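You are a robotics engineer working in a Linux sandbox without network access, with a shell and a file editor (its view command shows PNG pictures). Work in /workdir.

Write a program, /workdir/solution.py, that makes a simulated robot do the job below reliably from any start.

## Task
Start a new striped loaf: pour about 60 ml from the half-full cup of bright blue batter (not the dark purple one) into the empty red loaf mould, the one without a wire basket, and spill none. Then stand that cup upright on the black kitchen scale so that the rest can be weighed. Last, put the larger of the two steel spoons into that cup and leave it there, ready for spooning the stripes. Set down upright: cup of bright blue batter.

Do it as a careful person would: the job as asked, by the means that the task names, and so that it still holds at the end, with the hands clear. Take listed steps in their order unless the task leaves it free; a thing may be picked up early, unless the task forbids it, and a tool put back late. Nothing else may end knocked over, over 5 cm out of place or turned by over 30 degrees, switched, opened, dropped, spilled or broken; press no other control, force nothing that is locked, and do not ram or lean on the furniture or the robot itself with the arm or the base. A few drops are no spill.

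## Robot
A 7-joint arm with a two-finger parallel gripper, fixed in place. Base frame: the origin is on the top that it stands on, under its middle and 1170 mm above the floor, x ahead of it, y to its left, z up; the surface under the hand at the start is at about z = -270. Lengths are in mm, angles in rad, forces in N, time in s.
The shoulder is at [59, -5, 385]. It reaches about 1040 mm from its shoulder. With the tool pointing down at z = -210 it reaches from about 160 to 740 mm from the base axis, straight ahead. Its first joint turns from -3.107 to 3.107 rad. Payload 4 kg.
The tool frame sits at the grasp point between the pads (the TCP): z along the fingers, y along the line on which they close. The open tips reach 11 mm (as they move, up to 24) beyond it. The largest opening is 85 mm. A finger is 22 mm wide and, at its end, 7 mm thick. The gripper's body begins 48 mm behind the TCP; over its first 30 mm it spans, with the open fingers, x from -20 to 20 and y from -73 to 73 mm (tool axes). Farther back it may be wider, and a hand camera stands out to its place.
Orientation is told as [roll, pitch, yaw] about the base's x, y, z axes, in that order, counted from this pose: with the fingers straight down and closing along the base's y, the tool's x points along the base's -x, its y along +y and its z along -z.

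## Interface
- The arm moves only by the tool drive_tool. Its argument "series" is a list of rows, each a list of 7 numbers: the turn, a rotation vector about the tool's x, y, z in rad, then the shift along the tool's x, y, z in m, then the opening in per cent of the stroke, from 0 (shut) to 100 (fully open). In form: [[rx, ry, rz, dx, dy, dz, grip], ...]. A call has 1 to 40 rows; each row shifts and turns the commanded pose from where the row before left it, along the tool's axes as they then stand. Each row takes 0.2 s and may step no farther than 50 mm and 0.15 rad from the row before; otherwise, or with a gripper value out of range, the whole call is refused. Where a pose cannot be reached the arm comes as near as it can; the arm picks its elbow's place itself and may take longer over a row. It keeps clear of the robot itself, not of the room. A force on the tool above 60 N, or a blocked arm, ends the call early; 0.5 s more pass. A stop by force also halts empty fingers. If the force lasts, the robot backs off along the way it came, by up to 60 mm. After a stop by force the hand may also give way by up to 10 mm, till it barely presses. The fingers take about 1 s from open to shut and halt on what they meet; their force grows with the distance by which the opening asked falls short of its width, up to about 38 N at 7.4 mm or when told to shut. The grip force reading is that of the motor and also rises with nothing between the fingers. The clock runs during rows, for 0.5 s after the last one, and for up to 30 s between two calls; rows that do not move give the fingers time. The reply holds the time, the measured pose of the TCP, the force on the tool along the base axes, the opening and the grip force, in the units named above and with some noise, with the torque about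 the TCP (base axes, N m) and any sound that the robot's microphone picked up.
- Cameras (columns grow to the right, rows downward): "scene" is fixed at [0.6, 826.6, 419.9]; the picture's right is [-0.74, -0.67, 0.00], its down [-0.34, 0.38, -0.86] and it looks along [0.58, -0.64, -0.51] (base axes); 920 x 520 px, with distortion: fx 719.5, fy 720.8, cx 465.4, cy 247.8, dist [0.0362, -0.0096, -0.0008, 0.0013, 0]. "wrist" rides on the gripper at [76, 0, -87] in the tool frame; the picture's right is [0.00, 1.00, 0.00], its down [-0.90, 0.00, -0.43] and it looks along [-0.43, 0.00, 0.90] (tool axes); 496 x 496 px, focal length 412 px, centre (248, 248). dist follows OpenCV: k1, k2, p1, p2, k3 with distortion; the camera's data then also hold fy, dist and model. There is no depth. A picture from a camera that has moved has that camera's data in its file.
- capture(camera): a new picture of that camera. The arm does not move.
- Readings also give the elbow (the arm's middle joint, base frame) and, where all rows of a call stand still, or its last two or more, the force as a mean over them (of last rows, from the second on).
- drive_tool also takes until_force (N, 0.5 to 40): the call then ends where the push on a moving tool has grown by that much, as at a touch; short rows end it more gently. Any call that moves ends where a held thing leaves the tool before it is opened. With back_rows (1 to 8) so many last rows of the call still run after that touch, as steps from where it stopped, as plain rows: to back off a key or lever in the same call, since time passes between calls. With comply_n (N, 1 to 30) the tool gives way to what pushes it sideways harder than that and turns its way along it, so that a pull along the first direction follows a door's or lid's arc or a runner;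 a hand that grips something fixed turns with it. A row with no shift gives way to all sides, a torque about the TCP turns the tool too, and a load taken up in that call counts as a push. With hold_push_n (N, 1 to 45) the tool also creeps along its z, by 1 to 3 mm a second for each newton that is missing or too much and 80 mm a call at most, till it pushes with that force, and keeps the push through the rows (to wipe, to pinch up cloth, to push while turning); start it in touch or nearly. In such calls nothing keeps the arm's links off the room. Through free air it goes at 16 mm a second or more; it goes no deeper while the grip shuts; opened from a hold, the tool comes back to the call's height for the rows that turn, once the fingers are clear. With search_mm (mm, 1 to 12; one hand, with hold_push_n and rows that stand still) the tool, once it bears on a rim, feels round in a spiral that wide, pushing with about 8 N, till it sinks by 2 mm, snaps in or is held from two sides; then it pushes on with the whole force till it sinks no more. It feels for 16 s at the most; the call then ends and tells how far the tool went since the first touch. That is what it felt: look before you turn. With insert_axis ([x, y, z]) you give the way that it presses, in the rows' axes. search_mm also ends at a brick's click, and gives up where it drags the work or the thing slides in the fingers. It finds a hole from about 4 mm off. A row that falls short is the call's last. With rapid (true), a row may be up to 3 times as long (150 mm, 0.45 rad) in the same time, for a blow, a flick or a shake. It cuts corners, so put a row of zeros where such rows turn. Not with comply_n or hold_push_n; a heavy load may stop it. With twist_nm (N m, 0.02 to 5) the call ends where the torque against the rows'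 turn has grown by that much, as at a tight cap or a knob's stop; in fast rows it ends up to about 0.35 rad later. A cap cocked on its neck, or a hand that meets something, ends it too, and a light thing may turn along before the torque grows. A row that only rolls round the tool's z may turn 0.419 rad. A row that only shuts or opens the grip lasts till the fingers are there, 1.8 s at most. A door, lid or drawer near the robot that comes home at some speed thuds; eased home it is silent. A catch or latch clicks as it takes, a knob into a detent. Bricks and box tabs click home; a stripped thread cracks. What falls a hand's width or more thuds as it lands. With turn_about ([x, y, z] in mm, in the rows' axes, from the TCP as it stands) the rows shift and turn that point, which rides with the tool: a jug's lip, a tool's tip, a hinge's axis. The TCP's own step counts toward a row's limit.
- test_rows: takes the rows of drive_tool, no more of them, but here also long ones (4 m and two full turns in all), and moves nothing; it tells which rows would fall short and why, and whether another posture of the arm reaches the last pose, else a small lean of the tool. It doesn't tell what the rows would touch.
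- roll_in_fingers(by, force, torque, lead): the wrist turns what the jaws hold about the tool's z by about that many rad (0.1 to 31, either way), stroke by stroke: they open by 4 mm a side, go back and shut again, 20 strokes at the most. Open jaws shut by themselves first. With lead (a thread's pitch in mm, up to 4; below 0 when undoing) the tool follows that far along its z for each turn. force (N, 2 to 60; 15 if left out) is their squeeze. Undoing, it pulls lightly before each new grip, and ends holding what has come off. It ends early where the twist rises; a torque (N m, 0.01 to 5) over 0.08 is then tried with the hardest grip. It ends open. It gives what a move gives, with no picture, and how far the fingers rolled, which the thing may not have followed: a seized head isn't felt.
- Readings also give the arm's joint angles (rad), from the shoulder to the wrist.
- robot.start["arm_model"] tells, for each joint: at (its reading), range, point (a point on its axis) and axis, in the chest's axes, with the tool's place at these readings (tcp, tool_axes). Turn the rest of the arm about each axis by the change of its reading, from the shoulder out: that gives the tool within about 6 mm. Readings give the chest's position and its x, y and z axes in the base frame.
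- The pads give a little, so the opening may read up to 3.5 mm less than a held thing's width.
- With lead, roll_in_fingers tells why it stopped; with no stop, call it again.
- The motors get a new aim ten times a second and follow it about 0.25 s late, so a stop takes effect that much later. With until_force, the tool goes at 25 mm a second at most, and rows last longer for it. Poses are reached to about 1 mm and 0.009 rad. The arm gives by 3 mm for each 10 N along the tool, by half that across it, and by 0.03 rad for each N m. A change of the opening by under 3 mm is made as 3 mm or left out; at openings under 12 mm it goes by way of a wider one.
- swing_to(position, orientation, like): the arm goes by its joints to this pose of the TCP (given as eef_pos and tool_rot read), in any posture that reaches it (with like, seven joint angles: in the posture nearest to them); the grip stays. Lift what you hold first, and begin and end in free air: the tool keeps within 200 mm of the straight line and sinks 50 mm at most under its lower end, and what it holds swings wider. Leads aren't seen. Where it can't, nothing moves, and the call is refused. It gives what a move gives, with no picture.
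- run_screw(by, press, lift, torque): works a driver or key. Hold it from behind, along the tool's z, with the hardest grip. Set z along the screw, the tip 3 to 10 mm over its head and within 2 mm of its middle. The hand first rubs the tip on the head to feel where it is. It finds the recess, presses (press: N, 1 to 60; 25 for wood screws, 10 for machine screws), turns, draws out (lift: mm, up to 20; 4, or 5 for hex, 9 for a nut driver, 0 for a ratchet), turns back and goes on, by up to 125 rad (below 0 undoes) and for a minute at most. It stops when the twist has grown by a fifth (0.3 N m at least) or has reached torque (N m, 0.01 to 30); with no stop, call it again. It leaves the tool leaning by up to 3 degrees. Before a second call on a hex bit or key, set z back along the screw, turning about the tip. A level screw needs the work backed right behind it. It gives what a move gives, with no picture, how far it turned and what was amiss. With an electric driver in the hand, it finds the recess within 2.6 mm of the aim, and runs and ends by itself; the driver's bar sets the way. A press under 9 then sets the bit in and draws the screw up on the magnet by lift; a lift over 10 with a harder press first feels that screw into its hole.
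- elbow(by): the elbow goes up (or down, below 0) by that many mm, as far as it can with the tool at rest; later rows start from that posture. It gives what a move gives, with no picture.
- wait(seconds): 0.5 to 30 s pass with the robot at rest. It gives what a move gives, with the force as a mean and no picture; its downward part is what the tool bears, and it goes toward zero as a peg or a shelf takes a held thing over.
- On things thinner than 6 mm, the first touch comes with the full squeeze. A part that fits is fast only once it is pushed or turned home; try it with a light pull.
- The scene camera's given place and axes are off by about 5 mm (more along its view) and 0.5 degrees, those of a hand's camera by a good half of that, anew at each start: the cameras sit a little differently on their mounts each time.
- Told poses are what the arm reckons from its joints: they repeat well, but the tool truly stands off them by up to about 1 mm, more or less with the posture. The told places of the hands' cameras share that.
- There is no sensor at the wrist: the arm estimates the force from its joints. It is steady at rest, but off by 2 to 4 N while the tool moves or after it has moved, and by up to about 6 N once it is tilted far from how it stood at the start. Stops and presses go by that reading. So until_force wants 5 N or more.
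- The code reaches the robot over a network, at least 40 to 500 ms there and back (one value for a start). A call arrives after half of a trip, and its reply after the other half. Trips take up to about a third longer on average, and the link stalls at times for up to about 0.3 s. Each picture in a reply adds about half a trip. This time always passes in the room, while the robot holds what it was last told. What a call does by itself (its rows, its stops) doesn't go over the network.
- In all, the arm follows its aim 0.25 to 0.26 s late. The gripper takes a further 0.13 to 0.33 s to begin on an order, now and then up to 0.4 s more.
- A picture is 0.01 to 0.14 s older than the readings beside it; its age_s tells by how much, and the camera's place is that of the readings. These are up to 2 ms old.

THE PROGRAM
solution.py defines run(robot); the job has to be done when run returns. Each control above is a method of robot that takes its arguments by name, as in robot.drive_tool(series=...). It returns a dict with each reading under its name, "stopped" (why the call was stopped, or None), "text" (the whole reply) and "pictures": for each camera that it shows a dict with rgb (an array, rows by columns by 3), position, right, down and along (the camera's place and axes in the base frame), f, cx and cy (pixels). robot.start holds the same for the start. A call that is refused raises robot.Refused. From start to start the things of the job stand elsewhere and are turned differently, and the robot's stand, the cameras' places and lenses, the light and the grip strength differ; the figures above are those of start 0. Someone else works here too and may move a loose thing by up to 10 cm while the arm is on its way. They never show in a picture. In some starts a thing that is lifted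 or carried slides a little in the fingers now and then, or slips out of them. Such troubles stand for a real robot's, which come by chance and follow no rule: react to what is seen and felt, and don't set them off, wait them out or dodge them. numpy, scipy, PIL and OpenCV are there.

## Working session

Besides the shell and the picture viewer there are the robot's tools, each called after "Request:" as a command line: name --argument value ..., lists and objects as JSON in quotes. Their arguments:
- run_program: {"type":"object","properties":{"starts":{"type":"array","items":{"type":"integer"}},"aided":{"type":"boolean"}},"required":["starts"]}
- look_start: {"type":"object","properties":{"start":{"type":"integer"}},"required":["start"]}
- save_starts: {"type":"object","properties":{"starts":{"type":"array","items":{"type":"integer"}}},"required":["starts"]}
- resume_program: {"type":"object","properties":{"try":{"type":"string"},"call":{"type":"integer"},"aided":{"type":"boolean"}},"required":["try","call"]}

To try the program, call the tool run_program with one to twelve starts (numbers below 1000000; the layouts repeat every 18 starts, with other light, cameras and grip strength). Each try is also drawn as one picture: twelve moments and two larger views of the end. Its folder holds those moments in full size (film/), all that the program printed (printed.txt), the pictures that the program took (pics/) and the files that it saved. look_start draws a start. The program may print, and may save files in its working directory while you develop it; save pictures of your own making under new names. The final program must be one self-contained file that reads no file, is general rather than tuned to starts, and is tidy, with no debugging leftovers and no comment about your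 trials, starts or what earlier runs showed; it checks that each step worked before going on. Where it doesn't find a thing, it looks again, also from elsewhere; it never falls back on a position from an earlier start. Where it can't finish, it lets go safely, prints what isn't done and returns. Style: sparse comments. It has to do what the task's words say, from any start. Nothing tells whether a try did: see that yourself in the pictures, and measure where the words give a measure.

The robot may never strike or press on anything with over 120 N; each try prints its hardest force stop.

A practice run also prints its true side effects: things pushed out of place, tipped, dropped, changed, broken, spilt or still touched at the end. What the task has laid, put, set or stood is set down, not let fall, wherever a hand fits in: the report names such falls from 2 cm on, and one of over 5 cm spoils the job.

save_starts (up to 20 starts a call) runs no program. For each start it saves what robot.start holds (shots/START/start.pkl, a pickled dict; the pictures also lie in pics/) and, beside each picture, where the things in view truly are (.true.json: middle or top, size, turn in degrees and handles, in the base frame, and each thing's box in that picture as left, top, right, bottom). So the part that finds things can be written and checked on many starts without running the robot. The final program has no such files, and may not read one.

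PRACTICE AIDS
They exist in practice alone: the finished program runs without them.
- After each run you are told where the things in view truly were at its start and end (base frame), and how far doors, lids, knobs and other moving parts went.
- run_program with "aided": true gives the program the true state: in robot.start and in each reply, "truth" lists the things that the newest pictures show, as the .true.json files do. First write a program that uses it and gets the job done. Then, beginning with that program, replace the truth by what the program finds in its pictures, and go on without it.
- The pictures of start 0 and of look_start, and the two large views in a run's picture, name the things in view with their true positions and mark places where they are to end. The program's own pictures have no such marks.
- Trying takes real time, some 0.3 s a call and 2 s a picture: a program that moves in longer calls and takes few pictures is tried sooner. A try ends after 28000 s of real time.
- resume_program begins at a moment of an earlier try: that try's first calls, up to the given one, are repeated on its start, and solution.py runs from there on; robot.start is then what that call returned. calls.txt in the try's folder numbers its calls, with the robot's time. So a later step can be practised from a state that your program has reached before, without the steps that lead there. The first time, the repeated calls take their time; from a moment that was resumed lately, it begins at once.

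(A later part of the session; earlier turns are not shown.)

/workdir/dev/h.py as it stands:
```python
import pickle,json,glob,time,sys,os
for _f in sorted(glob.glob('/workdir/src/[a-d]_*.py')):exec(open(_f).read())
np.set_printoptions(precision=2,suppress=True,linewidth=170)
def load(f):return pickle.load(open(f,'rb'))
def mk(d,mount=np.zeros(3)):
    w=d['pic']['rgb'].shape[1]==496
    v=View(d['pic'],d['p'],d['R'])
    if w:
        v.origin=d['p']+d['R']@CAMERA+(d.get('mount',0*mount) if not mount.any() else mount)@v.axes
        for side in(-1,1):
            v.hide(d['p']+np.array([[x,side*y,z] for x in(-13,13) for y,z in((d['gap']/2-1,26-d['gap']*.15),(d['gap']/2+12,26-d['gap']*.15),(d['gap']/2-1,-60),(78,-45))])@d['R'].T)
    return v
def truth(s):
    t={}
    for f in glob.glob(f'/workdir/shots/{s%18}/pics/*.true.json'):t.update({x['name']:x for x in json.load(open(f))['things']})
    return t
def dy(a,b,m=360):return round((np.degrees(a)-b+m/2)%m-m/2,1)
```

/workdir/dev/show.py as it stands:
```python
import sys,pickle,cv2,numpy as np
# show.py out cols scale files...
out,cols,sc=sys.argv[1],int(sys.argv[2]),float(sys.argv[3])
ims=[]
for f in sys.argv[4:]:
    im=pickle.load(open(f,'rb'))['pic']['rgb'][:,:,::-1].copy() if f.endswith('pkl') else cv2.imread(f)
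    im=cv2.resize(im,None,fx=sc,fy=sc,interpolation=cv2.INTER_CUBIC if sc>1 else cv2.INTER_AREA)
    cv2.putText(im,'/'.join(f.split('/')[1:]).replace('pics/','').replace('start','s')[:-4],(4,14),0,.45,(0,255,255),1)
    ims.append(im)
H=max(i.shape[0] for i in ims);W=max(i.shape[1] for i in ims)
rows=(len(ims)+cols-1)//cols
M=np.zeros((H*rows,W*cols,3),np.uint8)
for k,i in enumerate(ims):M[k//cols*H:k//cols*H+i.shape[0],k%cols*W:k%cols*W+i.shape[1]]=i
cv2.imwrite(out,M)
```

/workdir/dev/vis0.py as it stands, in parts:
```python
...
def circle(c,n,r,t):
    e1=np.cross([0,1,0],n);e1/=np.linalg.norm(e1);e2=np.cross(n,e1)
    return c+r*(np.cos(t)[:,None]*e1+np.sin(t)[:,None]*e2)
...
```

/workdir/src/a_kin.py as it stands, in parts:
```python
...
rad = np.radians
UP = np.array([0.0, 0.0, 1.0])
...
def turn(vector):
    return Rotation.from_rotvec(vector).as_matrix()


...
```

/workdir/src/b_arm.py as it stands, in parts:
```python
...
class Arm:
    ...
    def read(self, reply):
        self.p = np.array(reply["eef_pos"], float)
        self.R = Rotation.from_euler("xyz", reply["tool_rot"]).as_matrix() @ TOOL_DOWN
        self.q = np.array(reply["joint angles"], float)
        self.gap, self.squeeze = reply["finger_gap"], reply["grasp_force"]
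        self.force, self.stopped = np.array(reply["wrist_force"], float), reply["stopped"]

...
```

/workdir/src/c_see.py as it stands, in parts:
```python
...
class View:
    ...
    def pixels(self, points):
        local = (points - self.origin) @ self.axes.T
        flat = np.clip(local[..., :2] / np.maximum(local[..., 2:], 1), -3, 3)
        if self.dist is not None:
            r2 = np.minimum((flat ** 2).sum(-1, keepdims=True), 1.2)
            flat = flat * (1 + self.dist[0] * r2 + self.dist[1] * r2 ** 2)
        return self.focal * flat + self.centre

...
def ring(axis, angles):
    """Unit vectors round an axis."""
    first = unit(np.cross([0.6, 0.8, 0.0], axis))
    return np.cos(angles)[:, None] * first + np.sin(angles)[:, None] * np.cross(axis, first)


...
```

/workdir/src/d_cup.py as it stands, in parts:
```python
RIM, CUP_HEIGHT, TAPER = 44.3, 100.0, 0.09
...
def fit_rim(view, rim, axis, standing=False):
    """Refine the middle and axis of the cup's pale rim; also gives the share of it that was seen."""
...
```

View /workdir/runs/016_start13/film.png

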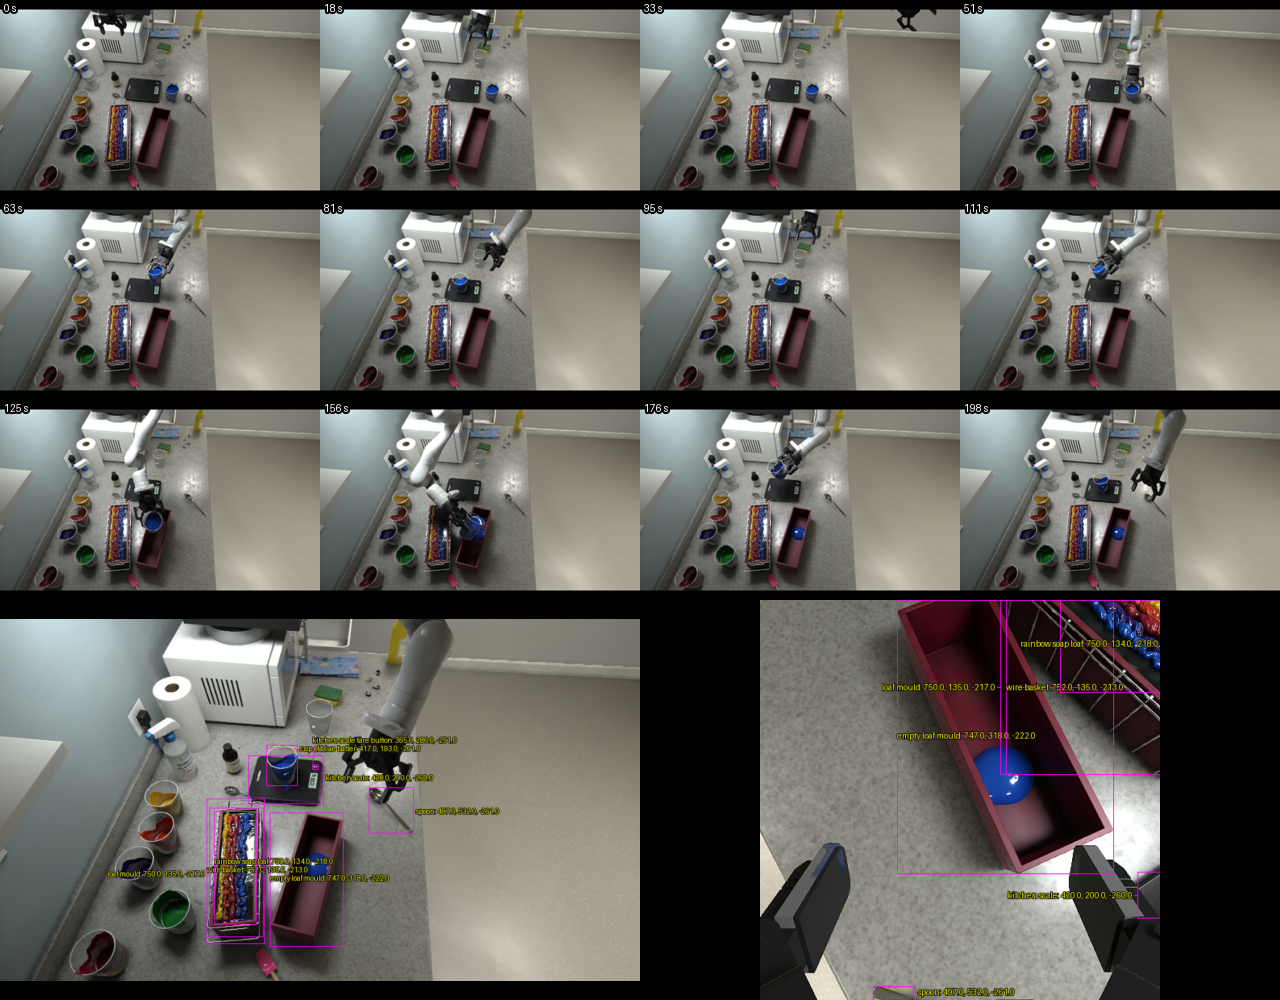

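```bash
cd /workdir && tail -n +28 runs/016_start13/moves.txt | cut -c1-175 | sed 's/\[ */[/g; s/  */ /g' ; python3 dev/show.py /tmp/m.png 5 0.7 $(ls runs/016_start13/*.pkl | tail -n +10)
```

```text
40.4 take_cup [338.2 651.6 4.6] q[-1.45 -1.52 -2.77 1.19 -1.73 -0.74 -0.11] F[-0.8 1.7 2.8] gap 85.1 0.0 
43.9 take_cup [354.2 381. -55.2] q[-1.45 -1.62 -2.89 1.66 -1.62 -0.93 -0.13] F[-1.4 0.3 0.1] gap 85.1 0.1 
45.9 take_cup [355.3 381.6 -176.1] q[-1.42 -1.92 -2.84 1.3 -1.8 -0.9 -0.03] F[-0.6 1.8 0.4] gap 85.1 0.1 
# 07_take_cup_w
# fit_rim [452.18 381.57 -170.48] [-0. 0. 1.] 0.97
47.7 take_cup [396.7 381.2 -194.2] q[-1.49 -1.96 -2.79 1.24 -1.77 -0.84 -0.01] F[-0.6 0.2 1. ] gap 85.1 0.2 
# 08_take_cup_w
# fit_rim [452.3 381.61 -170.55] [-0. 0. 1.] 0.96
50.2 take_cup [447.2 381.2 -215. ] q[-1.59 -2.04 -2.71 1.12 -1.75 -0.81 0.02] F[-0.7 1.3 0.8] gap 85.1 0.1 
# 09_take_cup_w
# fit_rim [452.32 381.58 -170.69] [0. 0. 1.] 0.83
51.3 take_cup [446.5 382.2 -214.9] q[-1.59 -2.03 -2.73 1.12 -1.74 -0.82 0.02] F[0.1 -0.3 -0.5] gap 85.1 0.0 
53.5 take_cup.jaws [446.8 382.3 -213.2] q[-1.59 -2.02 -2.72 1.13 -1.74 -0.81 0.02] F[-2.7 0.1 3.5] gap 76.0 17.3 
54.9 take_cup [446.4 383.3 -199.1] q[-1.58 -1.99 -2.72 1.18 -1.74 -0.8 0.01] F[-0.3 2.3 -2.4] gap 76.0 17.0 
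# 10_take_cup.check_cup_w
# fit_rim [453.51 383.32 -158.56] [-0.04 0. 1. ] 0.85
57.5 carry [445.7 382.7 -80.4] q[-1.5 -1.72 -2.63 1.58 -1.57 -0.64 -0.16] F[-0.5 -0.1 -0.9] gap 76.0 17.3 
59.1 carry.raise_elbow [445.9 382.1 -80.3] q[-1.77 -1.64 -2.98 1.59 -1.32 -1.01 -0.13] F[-0.5 0.3 -1. ] gap 76.0 16.6 
61.6 stand_cup.carry [430.4 287.5 -80.6] q[-1.64 -1.66 -2.78 1.49 -2.08 -0.82 0.17] F[-0.7 1.4 -2.4] gap 76.0 17.1 
63.0 carry.raise_elbow [430.8 287.4 -79.9] q[-1.8 -1.63 -3. 1.5 -1.83 -1.01 0.05] F[0.6 0.3 -0.9] gap 76.0 17.1 
65.4 stand_cup.carry [417.3 191.2 -80.2] q[-1.81 -1.66 -2.81 1.4 -2.45 -0.97 0.34] F[-0.3 1.8 -1.6] gap 76.0 16.0 
66.5 carry.raise_elbow [417.2 190.7 -80.3] q[-1.87 -1.65 -2.89 1.4 -2.33 -1.02 0.26] F[0.8 1.2 -0.8] gap 76.0 16.6 
69.1 stand_cup [416.8 189.4 -171.1] q[-1.87 -1.87 -2.86 1.13 -2.43 -1.04 0.31] F[-0.2 1.7 -2.5] gap 76.0 16.7 
# 11_stand_cup.check_cup_w
# fit_rim [422.34 182.46 -130.9 ] [0. 0.01 1. ] 0.9
70.5 stand_cup [416.6 192.9 -184.9] q[-1.87 -1.9 -2.87 1.09 -2.43 -1.05 0.31] F[-0.6 0.6 -1.5] gap 76.0 16.8 
72.7 stand_cup [417.2 191.5 -192. ] q[-1.88 -1.92 -2.87 1.06 -2.44 -1.06 0.32] F[-0.4 0.8 -0.4] gap 75.5 16.3 
74.5 let_go_of_cup.jaws [417.1 191. -193.2] q[-1.88 -1.92 -2.87 1.06 -2.44 -1.06 0.32] F[-0.5 1.4 -0.6] gap 85.1 0.0 
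# 12_stand_cup.let_go_of_cup_w
77.4 stand_cup.let_go_of_cup [364.1 259.8 -153.2] q[-1.75 -1.84 -2.9 1.01 -2.55 -1.21 0.38] F[0.5 0.5 0.6] gap 85.1 0.1 
79.2 stand_cup.let_go_of_cup [363.4 259.5 -42.7] q[-1.71 -1.57 -2.86 1.33 -2.54 -1.14 0.39] F[0.5 0.3 0.5] gap 85.1 0.1 
81.0 weigh [371.9 349.5 -58.9] q[-1.88 -1.37 -2.86 1.32 -2.87 -0.86 0.72] F[0.9 -1.3 0.5] gap 85.1 0.1 
# 13_weigh_w
82.4 weigh.wait [371.7 349.4 -58.8] q[-1.87 -1.37 -2.86 1.32 -2.87 -0.86 0.72] F[0.9 -1.3 0.6] gap 85.1 0.0 
# 14_weigh_w
83.9 weigh.wait [371.7 349.3 -58.8] q[-1.87 -1.37 -2.86 1.32 -2.87 -0.86 0.72] F[0.8 -1.3 0.6] gap 85.1 0.1 
# 15_weigh_w
85.9 take_cup.locate_cup [322.4 445.6 29.3] q[-1.58 -1.13 -2.78 1.66 -2.49 -0.48 0.93] F[-1.2 -2.2 -1. ] gap 85.1 0.1 
# 16_take_cup.locate_cup_w
# fit_rim [420. 188. -151.] [0. 0. 1.] 0.0
# find_cup [420. 188. -151.] 0.0
88.1 take_cup.locate_cup [241.1 483.3 28.4] q[-1.42 -1.13 -2.81 1.66 -2.46 -0.51 0.91] F[0.1 0.7 1.3] gap 85.1 0.0 
# 17_take_cup.locate_cup_w
# fit_rim [301.12 366.73 -151. ] [0. 0. 1.] 0.11
# find_cup [301.12 366.73 -151. ] 0.0
91.1 take_cup.locate_cup [444.3 514.3 29.2] q[-1.83 -1.25 -2.85 1.19 -2.64 -0.73 1.26] F[-0.2 -0.3 0.2] gap 85.1 0.0 
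# 18_take_cup.locate_cup_w
# fit_rim [442.54 400.66 -151. ] [0. 0. 1.] 0.09
# find_cup [442.54 400.66 -151. ] 0.0
94.6 take_cup.locate_cup [287.5 322.3 29. ] q[-1.53 -1.07 -2.79 2.01 -2.18 -0.36 0.42] F[0. 2. 0.3] gap 85.1 0.0 
# 19_take_cup.locate_cup_w
# fit_rim [420.14 187.9 -151. ] [0. 0. 1.] 0.99
# find_cup [420.14 187.9 -151. ] 0.69
98.0 take_cup [358.6 265.2 -37.2] q[-1.68 -1.6 -2.84 1.29 -2.57 -1.19 0.42] F[-1.4 1.2 0.2] gap 85.1 0.1 
100.0 take_cup [359.8 263.4 -158.1] q[-1.72 -1.9 -2.85 0.92 -2.61 -1.28 0.43] F[-0.2 1.4 0.3] gap 85.1 0.0 
# 20_take_cup_w
# fit_rim [419.19 187.87 -151.69] [-0.01 0.01 1. ] 0.96
101.8 take_cup [384.5 232.2 -175.3] q[-1.76 -1.93 -2.82 0.96 -2.58 -1.19 0.41] F[-1. 2.2 0.2] gap 85.1 0.1 
# 21_take_cup_w
# fit_rim [419.41 187.96 -151.46] [-0.01 0.02 1. ] 0.94
104.4 take_cup [415.9 191.7 -194. ] q[-1.82 -1.98 -2.78 0.99 -2.56 -1.1 0.39] F[-0.3 0.9 -0.6] gap 85.1 0.1 
# 22_take_cup_w
# fit_rim [419.38 188.13 -151.51] [-0.01 0.02 1. ] 0.87
105.4 take_cup [415.8 191.5 -196.6] q[-1.82 -1.98 -2.78 0.99 -2.56 -1.09 0.39] F[-0.2 -0.1 0.2] gap 85.1 0.1 
107.4 take_cup.jaws [415.8 192.3 -195.8] q[-1.82 -1.98 -2.78 0.99 -2.56 -1.09 0.39] F[-1. 0.8 1.3] gap 75.5 17.4 
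108.6 take_cup [416.2 192.2 -181.3] q[-1.82 -1.94 -2.79 1.05 -2.53 -1.07 0.37] F[-0.9 -0.6 -3.6] gap 75.5 16.1 
# 23_take_cup.check_cup_w
# fit_rim [420.53 186.47 -139.22] [-0.03 0.04 1. ] 0.88
111.1 pour.carry [414.5 194.1 -81.6] q[-1.77 -1.67 -2.77 1.41 -2.5 -0.93 0.36] F[-0.6 0. -1.7] gap 76.0 17.3 
112.6 carry.raise_elbow [414.6 194.1 -81.6] q[-1.92 -1.63 -2.98 1.41 -2.21 -1.06 0.18] F[-0.3 0.7 -1. ] gap 76.0 17.4 
115.8 pour.carry [572.9 253.2 -82.1] q[-1.88 -1.71 -2.6 1.35 -2.08 -0.64 0.33] F[0.5 0.5 -1.3] gap 76.0 17.4 
117.7 carry.raise_elbow [573. 253.4 -82.2] q[-2.15 -1.63 -3.02 1.36 -1.59 -1. 0.17] F[0.5 1.1 -2.5] gap 76.0 17.0 
120.9 pour.carry [731.8 312.7 -81.4] q[-2.15 -1.75 -2.52 1.15 -1.27 -0.5 -0.02] F[-0.1 0.1 -2.9] gap 76.0 17.2 
122.5 carry.raise_elbow [731.8 312.6 -81.4] q[-2.37 -1.67 -2.94 1.16 -1.02 -0.79 0.16] F[-1. 0. -1.1] gap 76.0 17.3 
125.1 pour.carry [731.7 307.3 -82. ] q[-2.41 -1.71 -2.61 1.38 -0.11 -0.96 -0.58] F[-0.1 1.1 -2.3] gap 76.0 17.2 
127.0 carry.raise_elbow [732. 307.7 -81.3] q[-2.69 -1.62 -3.05 1.39 0. -1. -0.1 ] F[-1.6 0.9 -1.8] gap 76.0 17.2 
130.0 pour.carry [734.3 303.7 -82.6] q[-2.69 -1.75 -2.52 1.17 0.56 -1.25 -0.68] F[-1.6 0. -2.9] gap 75.5 12.9 
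131.5 carry.raise_elbow [734.6 303.4 -82.6] q[-2.88 -1.67 -2.86 1.18 0.79 -1.09 -0.45] F[-1.3 1.2 -2.3] gap 75.5 13.4 
# 24_pour.check_cup_w
# fit_rim [737.82 313.61 -39.53] [0.02 0.2 0.98] 0.43
137.3 pour.tilt [752.2 298.9 -78.5] q[-2.68 -1.87 -2.31 1.03 0.38 -1.35 0.32] F[-0.4 1.3 -2.7] gap 75.5 13.5 
# 25_pour.check_cup_w
# fit_rim [720. 321.7 -57.36] [-0.77 0.41 0.49] 0.34
145.9 pour.tilt [735.5 304.7 -92.2] q[-2.46 -1.93 -2.2 1.21 0.1 -1.27 0.85] F[-1.7 -0.2 -0.7] gap 75.5 13.9 
149.5 pour.wait [735.6 304.7 -92.1] q[-2.46 -1.93 -2.2 1.21 0.1 -1.27 0.85] F[-1.6 -0.2 -0.5] gap 75.5 13.6 
# 26_pour_w
152.7 pour.tilt [754.4 297.8 -73.9] q[-2.73 -1.85 -2.38 1.01 0.46 -1.35 0.07] F[-1.4 1. -2. ] gap 75.5 13.6 
156.3 pour.wait [754.2 297.7 -74.2] q[-2.73 -1.85 -2.38 1.01 0.46 -1.35 0.07] F[-1.5 1. -2. ] gap 75.5 13.9 
160.6 pour.tilt [734.2 303.6 -82.1] q[-2.69 -1.75 -2.52 1.18 0.56 -1.25 -0.68] F[-2.2 -0.5 -2.2] gap 75.5 13.1 
163.6 pour.carry [731.4 308.2 -81.9] q[-2.41 -1.69 -2.66 1.38 -0.17 -0.93 -0.53] F[-0.5 0.6 -1.2] gap 75.5 13.8 
165.1 carry.raise_elbow [732.2 307.6 -81.8] q[-2.58 -1.64 -2.92 1.39 -0.1 -0.98 -0.24] F[-1.1 1.8 -0.1] gap 75.5 13.2 
168.6 pour.carry [730.6 312.7 -81.5] q[-2.21 -1.72 -2.68 1.07 -1.45 -0.61 0.27] F[-0.9 -0.1 0.8] gap 75.5 13.8 
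169.9 carry.raise_elbow [731.3 312.9 -80.9] q[-2.31 -1.69 -2.89 1.07 -1.28 -0.75 0.3 ] F[0.5 0.5 -1.1] gap 75.5 13.7 
# 27_pour.check_cup_w
# fit_rim [741.49 310.69 -37.12] [0.14 -0.03 0.99] 0.37
176.0 stand_cup.carry [417.9 191.1 -81.8] q[-1.81 -1.66 -2.8 1.41 -2.44 -0.94 0.32] F[-0.2 1.1 -1.7] gap 74.9 12.1 
177.1 carry.raise_elbow [417.2 191.1 -82.3] q[-1.87 -1.64 -2.89 1.42 -2.33 -0.99 0.24] F[0.6 0. -1.1] gap 74.9 12.3 
179.8 stand_cup [416.4 191.2 -172.1] q[-1.88 -1.86 -2.88 1.14 -2.41 -1.03 0.3 ] F[-0.1 0.7 -0.3] gap 74.9 11.6 
# 28_stand_cup.check_cup_w
# fit_rim [419.97 186.1 -121.96] [0.09 -0.09 0.99] 0.43
181.2 stand_cup [417.1 191.5 -187.1] q[-1.88 -1.9 -2.88 1.08 -2.42 -1.05 0.31] F[0.2 -0.3 -1.4] gap 74.9 11.7 
183.1 stand_cup [417.4 192.1 -193.4] q[-1.89 -1.92 -2.88 1.06 -2.42 -1.05 0.3 ] F[0. 0. -0.1] gap 74.9 12.0 
184.9 let_go_of_cup.jaws [417.2 192.3 -194.4] q[-1.89 -1.92 -2.88 1.06 -2.42 -1.06 0.3 ] F[-0.8 0.4 0.3] gap 85.1 0.1 
# 29_stand_cup.let_go_of_cup_w
187.9 stand_cup.let_go_of_cup [364.7 260. -152.8] q[-1.76 -1.83 -2.9 1.02 -2.54 -1.2 0.37] F[0.8 0.5 0.3] gap 85.1 0.0 
190.4 stand_cup.let_go_of_cup [364.6 259.9 -44.3] q[-1.72 -1.57 -2.87 1.34 -2.53 -1.13 0.39] F[0.6 0.1 1.6] gap 85.1 0.0 
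192.2 weigh [371.2 349.7 -59.5] q[-1.87 -1.37 -2.85 1.32 -2.88 -0.85 0.73] F[-0.5 -0.2 -0.3] gap 85.1 0.0 
# 30_weigh_w
193.7 weigh.wait [370.9 349.6 -59.5] q[-1.87 -1.37 -2.85 1.33 -2.88 -0.85 0.73] F[-0.5 -0.2 -0.3] gap 85.1 0.0 
# 31_weigh_w
195.1 weigh.wait [370.9 349.6 -59.5] q[-1.87 -1.37 -2.85 1.33 -2.88 -0.85 0.73] F[-0.5 -0.2 -0.3] gap 85.1 0.0 
# 32_weigh_w
198.1 run [637.5 432.6 28.7] q[-2.2 -1.41 -2.86 0.75 -2.73 -0.95 1.45] F[-0.8 0.8 -0.4] gap 85.1 0.1 
# 33_run_w
```

View /tmp/m.png

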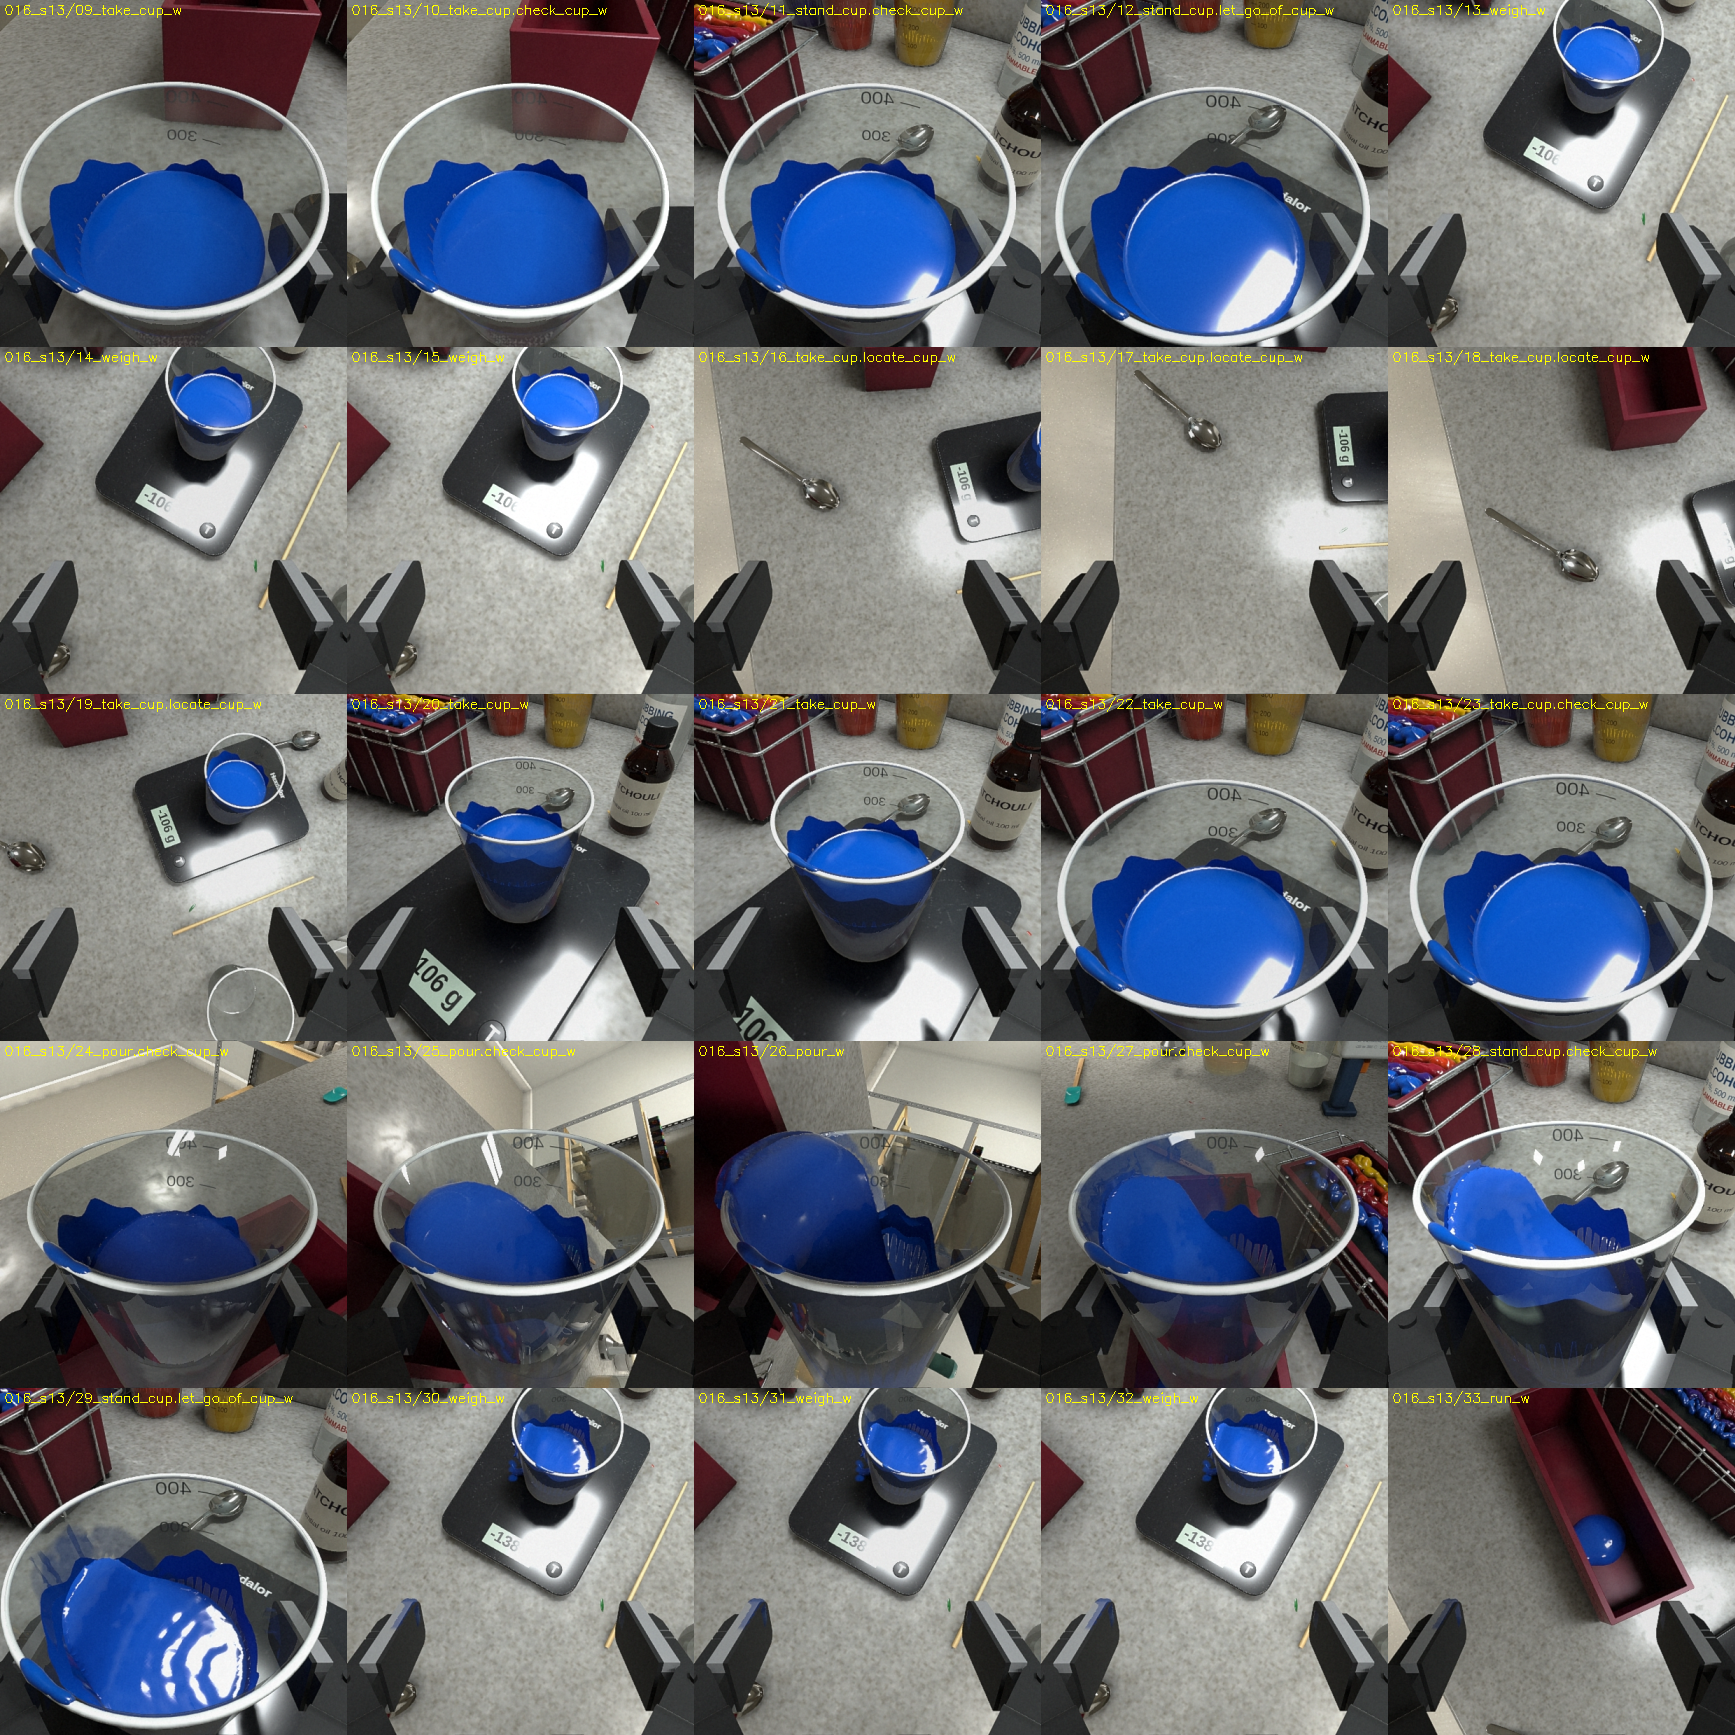

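```bash
cd /workdir && python3 dev/show.py /tmp/m.png 3 1.25 runs/016_start13/{23,24,26,27,28,30}_*.pkl; ls runs/016_start13/film | head -20; grep -n "" runs/016_start13/calls.txt | sed -n 60,100p | tr '\n' ';'
```

```text
00_0s.png
01_18s.png
02_33s.png
03_51s.png
04_63s.png
05_81s.png
06_95s.png
07_111s.png
08_125s.png
09_156s.png
10_176s.png
11_198s.png
60:60 98.0 s swing_to;61:61 100.0 s drive_tool;62:62 100.1 s capture;63:63 101.8 s drive_tool;64:64 101.9 s capture;65:65 104.4 s drive_tool;66:66 104.5 s capture;67:67 105.4 s drive_tool;68:68 107.4 s drive_tool;69:69 108.6 s drive_tool;70:70 108.7 s capture;71:71 111.1 s drive_tool;72:72 112.6 s elbow;73:73 115.8 s drive_tool;74:74 117.7 s elbow;75:75 120.9 s drive_tool;76:76 122.5 s elbow;77:77 125.1 s drive_tool;78:78 127.0 s elbow;79:79 130.0 s drive_tool;80:80 131.5 s elbow;81:81 131.6 s capture;82:82 137.3 s drive_tool;83:83 137.4 s capture;84:84 145.9 s drive_tool;85:85 149.5 s wait;86:86 149.6 s capture;87:87 152.7 s drive_tool;88:88 156.3 s wait;89:89 160.6 s drive_tool;90:90 163.6 s drive_tool;91:91 165.1 s elbow;92:92 168.6 s drive_tool;93:93 169.9 s elbow;94:94 170.0 s capture;95:95 176.0 s drive_tool;96:96 177.1 s elbow;97:97 179.8 s drive_tool;98:98 179.8 s capture;99:99 181.2 s drive_tool;100:100 183.1 s drive_tool;
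```

View /tmp/m.png

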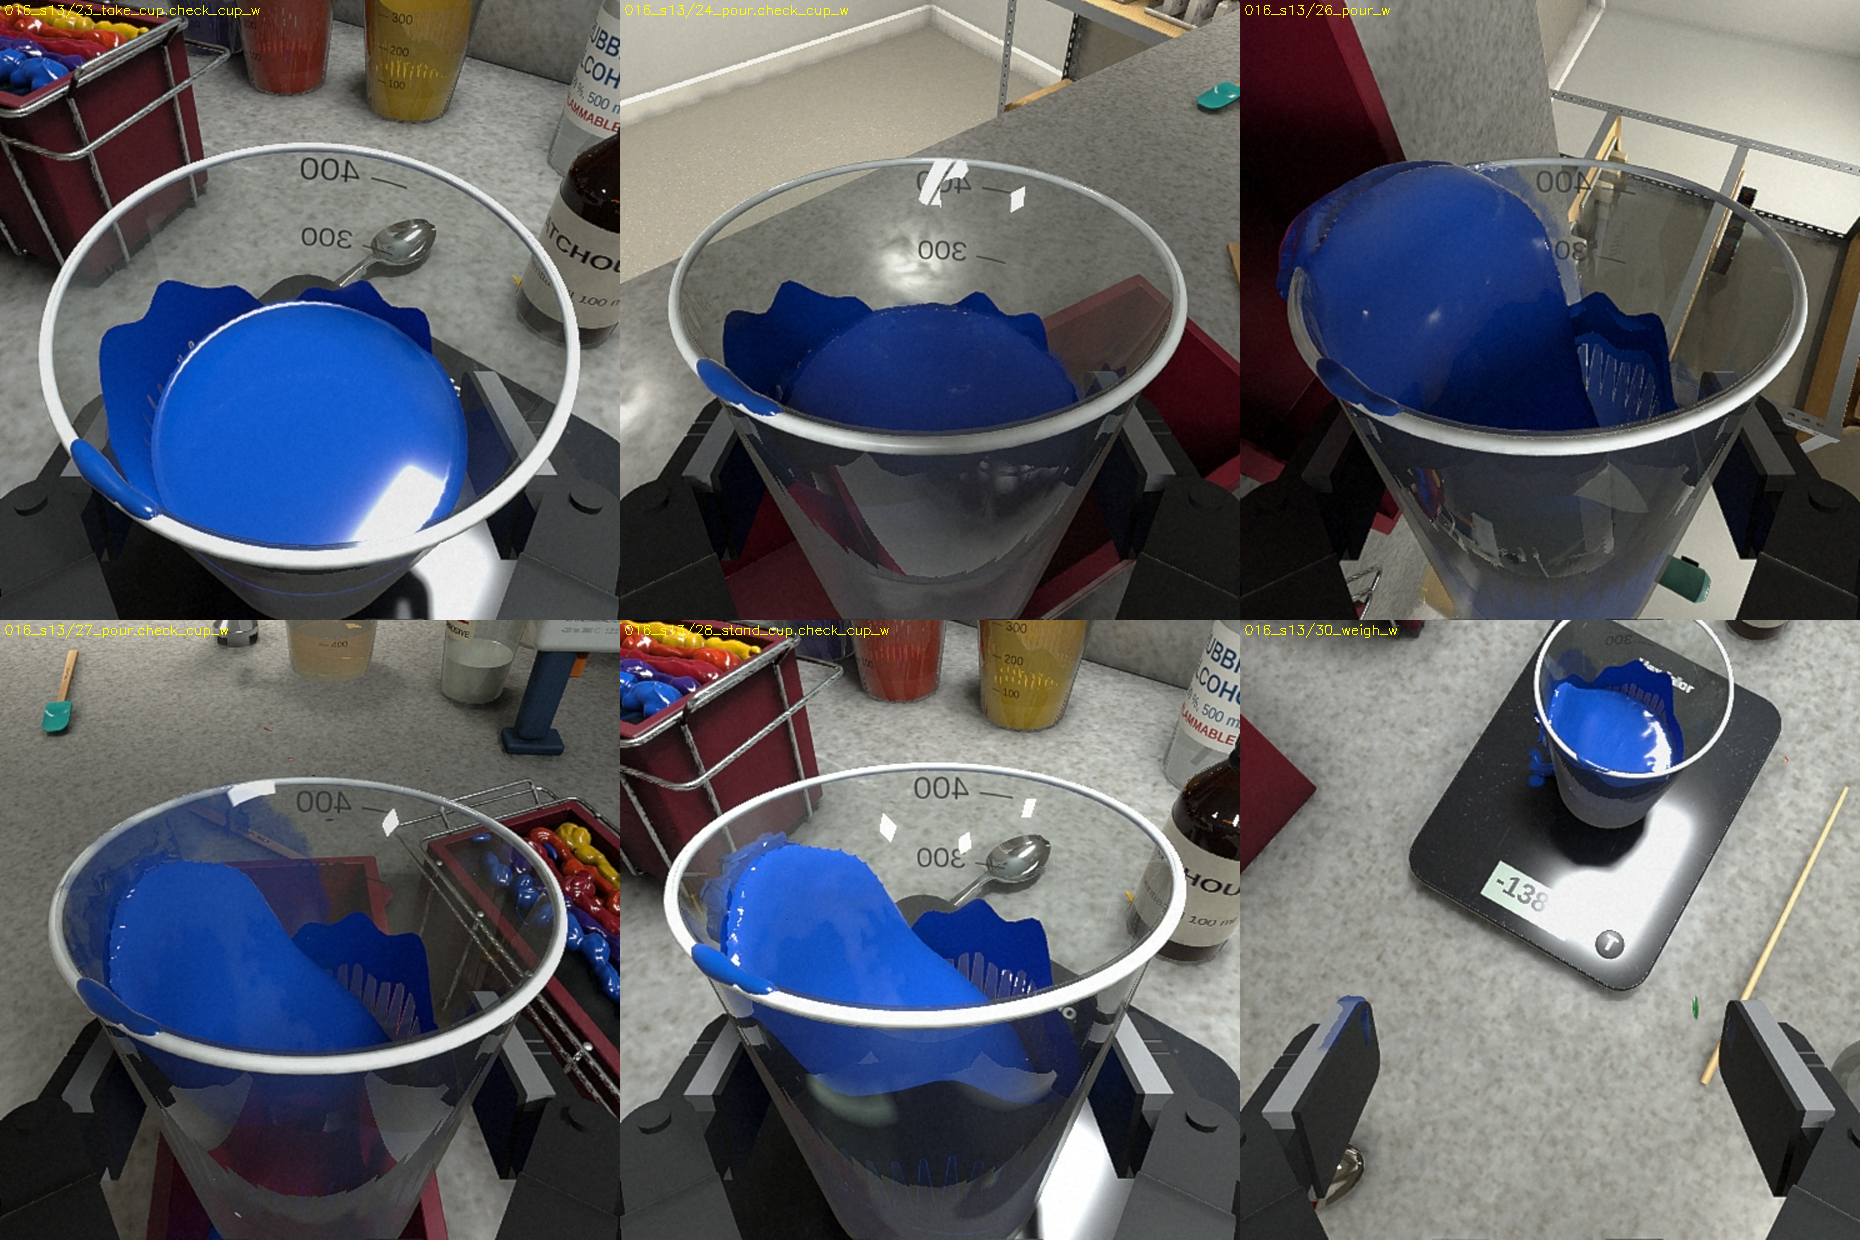

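```bash
cd /workdir && cat > dev/t1.py <<'E'
exec(open('/workdir/dev/h.py').read())
def track(view,held):
    best=(None,None,0)
    n=0
    for pitch in rad(np.array([0,-8,8,-16,16])):
      for dx,dz in((0,0),(7,0),(-7,0),(0,8),(0,-8)):
        T=view.R@turn([0,pitch,0])
        f=fit_rim(view,view.p+T@(held[0]+[dx,0,dz]),T@held[1]);n+=1
        if f[2]>best[2]:best=f
        if best[2]>.8:return best,n
    return best,n
fs=sorted(glob.glob('runs/016_start13/*.pkl'))
d=load(fs[22]);v=mk(d);r,a,s=fit_rim(v,np.array([419.4,188,-151.5]),UP);held=(v.R.T@(r-v.p),v.R.T@a)
ims=[]
for k in (22,23,24,25,26,27,28):
    d=load(fs[k]);v=mk(d);t=time.time();(r,a,s),n=track(v,held);held=(v.R.T@(r-v.p),v.R.T@a)
    h,ax=held
    foot=h-ax*(h@ax)
    print(k,'rim',h,'axis',ax,'pitch',np.degrees(np.arctan2(-ax[2],ax[0])).round(1),'depth',(h@ax).round(1),'off',foot,s.round(2),n,round(time.time()-t,2),'tilt',np.degrees(np.arccos(a[2])).round(1))
    im=d['pic']['rgb'][:,:,::-1].copy()
    for p in v.pixels(r+RIM*ring(a,np.linspace(0,6.28,60))):cv2.circle(im,tuple(p.round().astype(int)),1,(0,0,255),-1)
    ims.append(im)
cv2.imwrite('/tmp/m.png',np.vstack([np.hstack(ims[1:4]),np.hstack(ims[4:])]))
E
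python3 dev/t1.py
```

```text
22 rim [ 41.3   -0.4  -11.15] axis [ 0.92 -0.   -0.39] pitch 22.7 depth 42.4 off [ 2.19 -0.22  5.23] 0.86 1 0.04 tilt 1.0
23 rim [41.7   0.12 -9.27] axis [ 0.91 -0.01 -0.42] pitch 25.1 depth 41.7 off [3.96 0.39 8.43] 0.86 1 0.04 tilt 2.9
24 rim [45.94 -0.36 -1.57] axis [ 0.98  0.01 -0.22] pitch 12.4 depth 45.2 off [ 1.8  -0.68  8.15] 0.81 2 0.13 tilt 12.9
25 rim [45.45 -0.04 -1.15] axis [ 0.98 -0.   -0.22] pitch 12.4 depth 44.6 off [1.87 0.08 8.46] 0.76 25 1.63 tilt 62.8
26 rim [45.37 -0.08 -1.41] axis [ 0.98 -0.01 -0.21] pitch 12.1 depth 44.7 off [1.7  0.18 7.94] 0.56 25 1.72 tilt 96.7
27 rim [45.47 -0.18 -1.03] axis [ 0.98 -0.   -0.22] pitch 12.5 depth 44.6 off [ 1.91 -0.05  8.62] 0.83 1 0.05 tilt 12.6
28 rim [50.02 -0.73  0.8 ] axis [ 0.98 -0.03 -0.19] pitch 11.2 depth 48.9 off [ 2.06  0.54 10.31] 0.89 1 0.05 tilt 13.9
```

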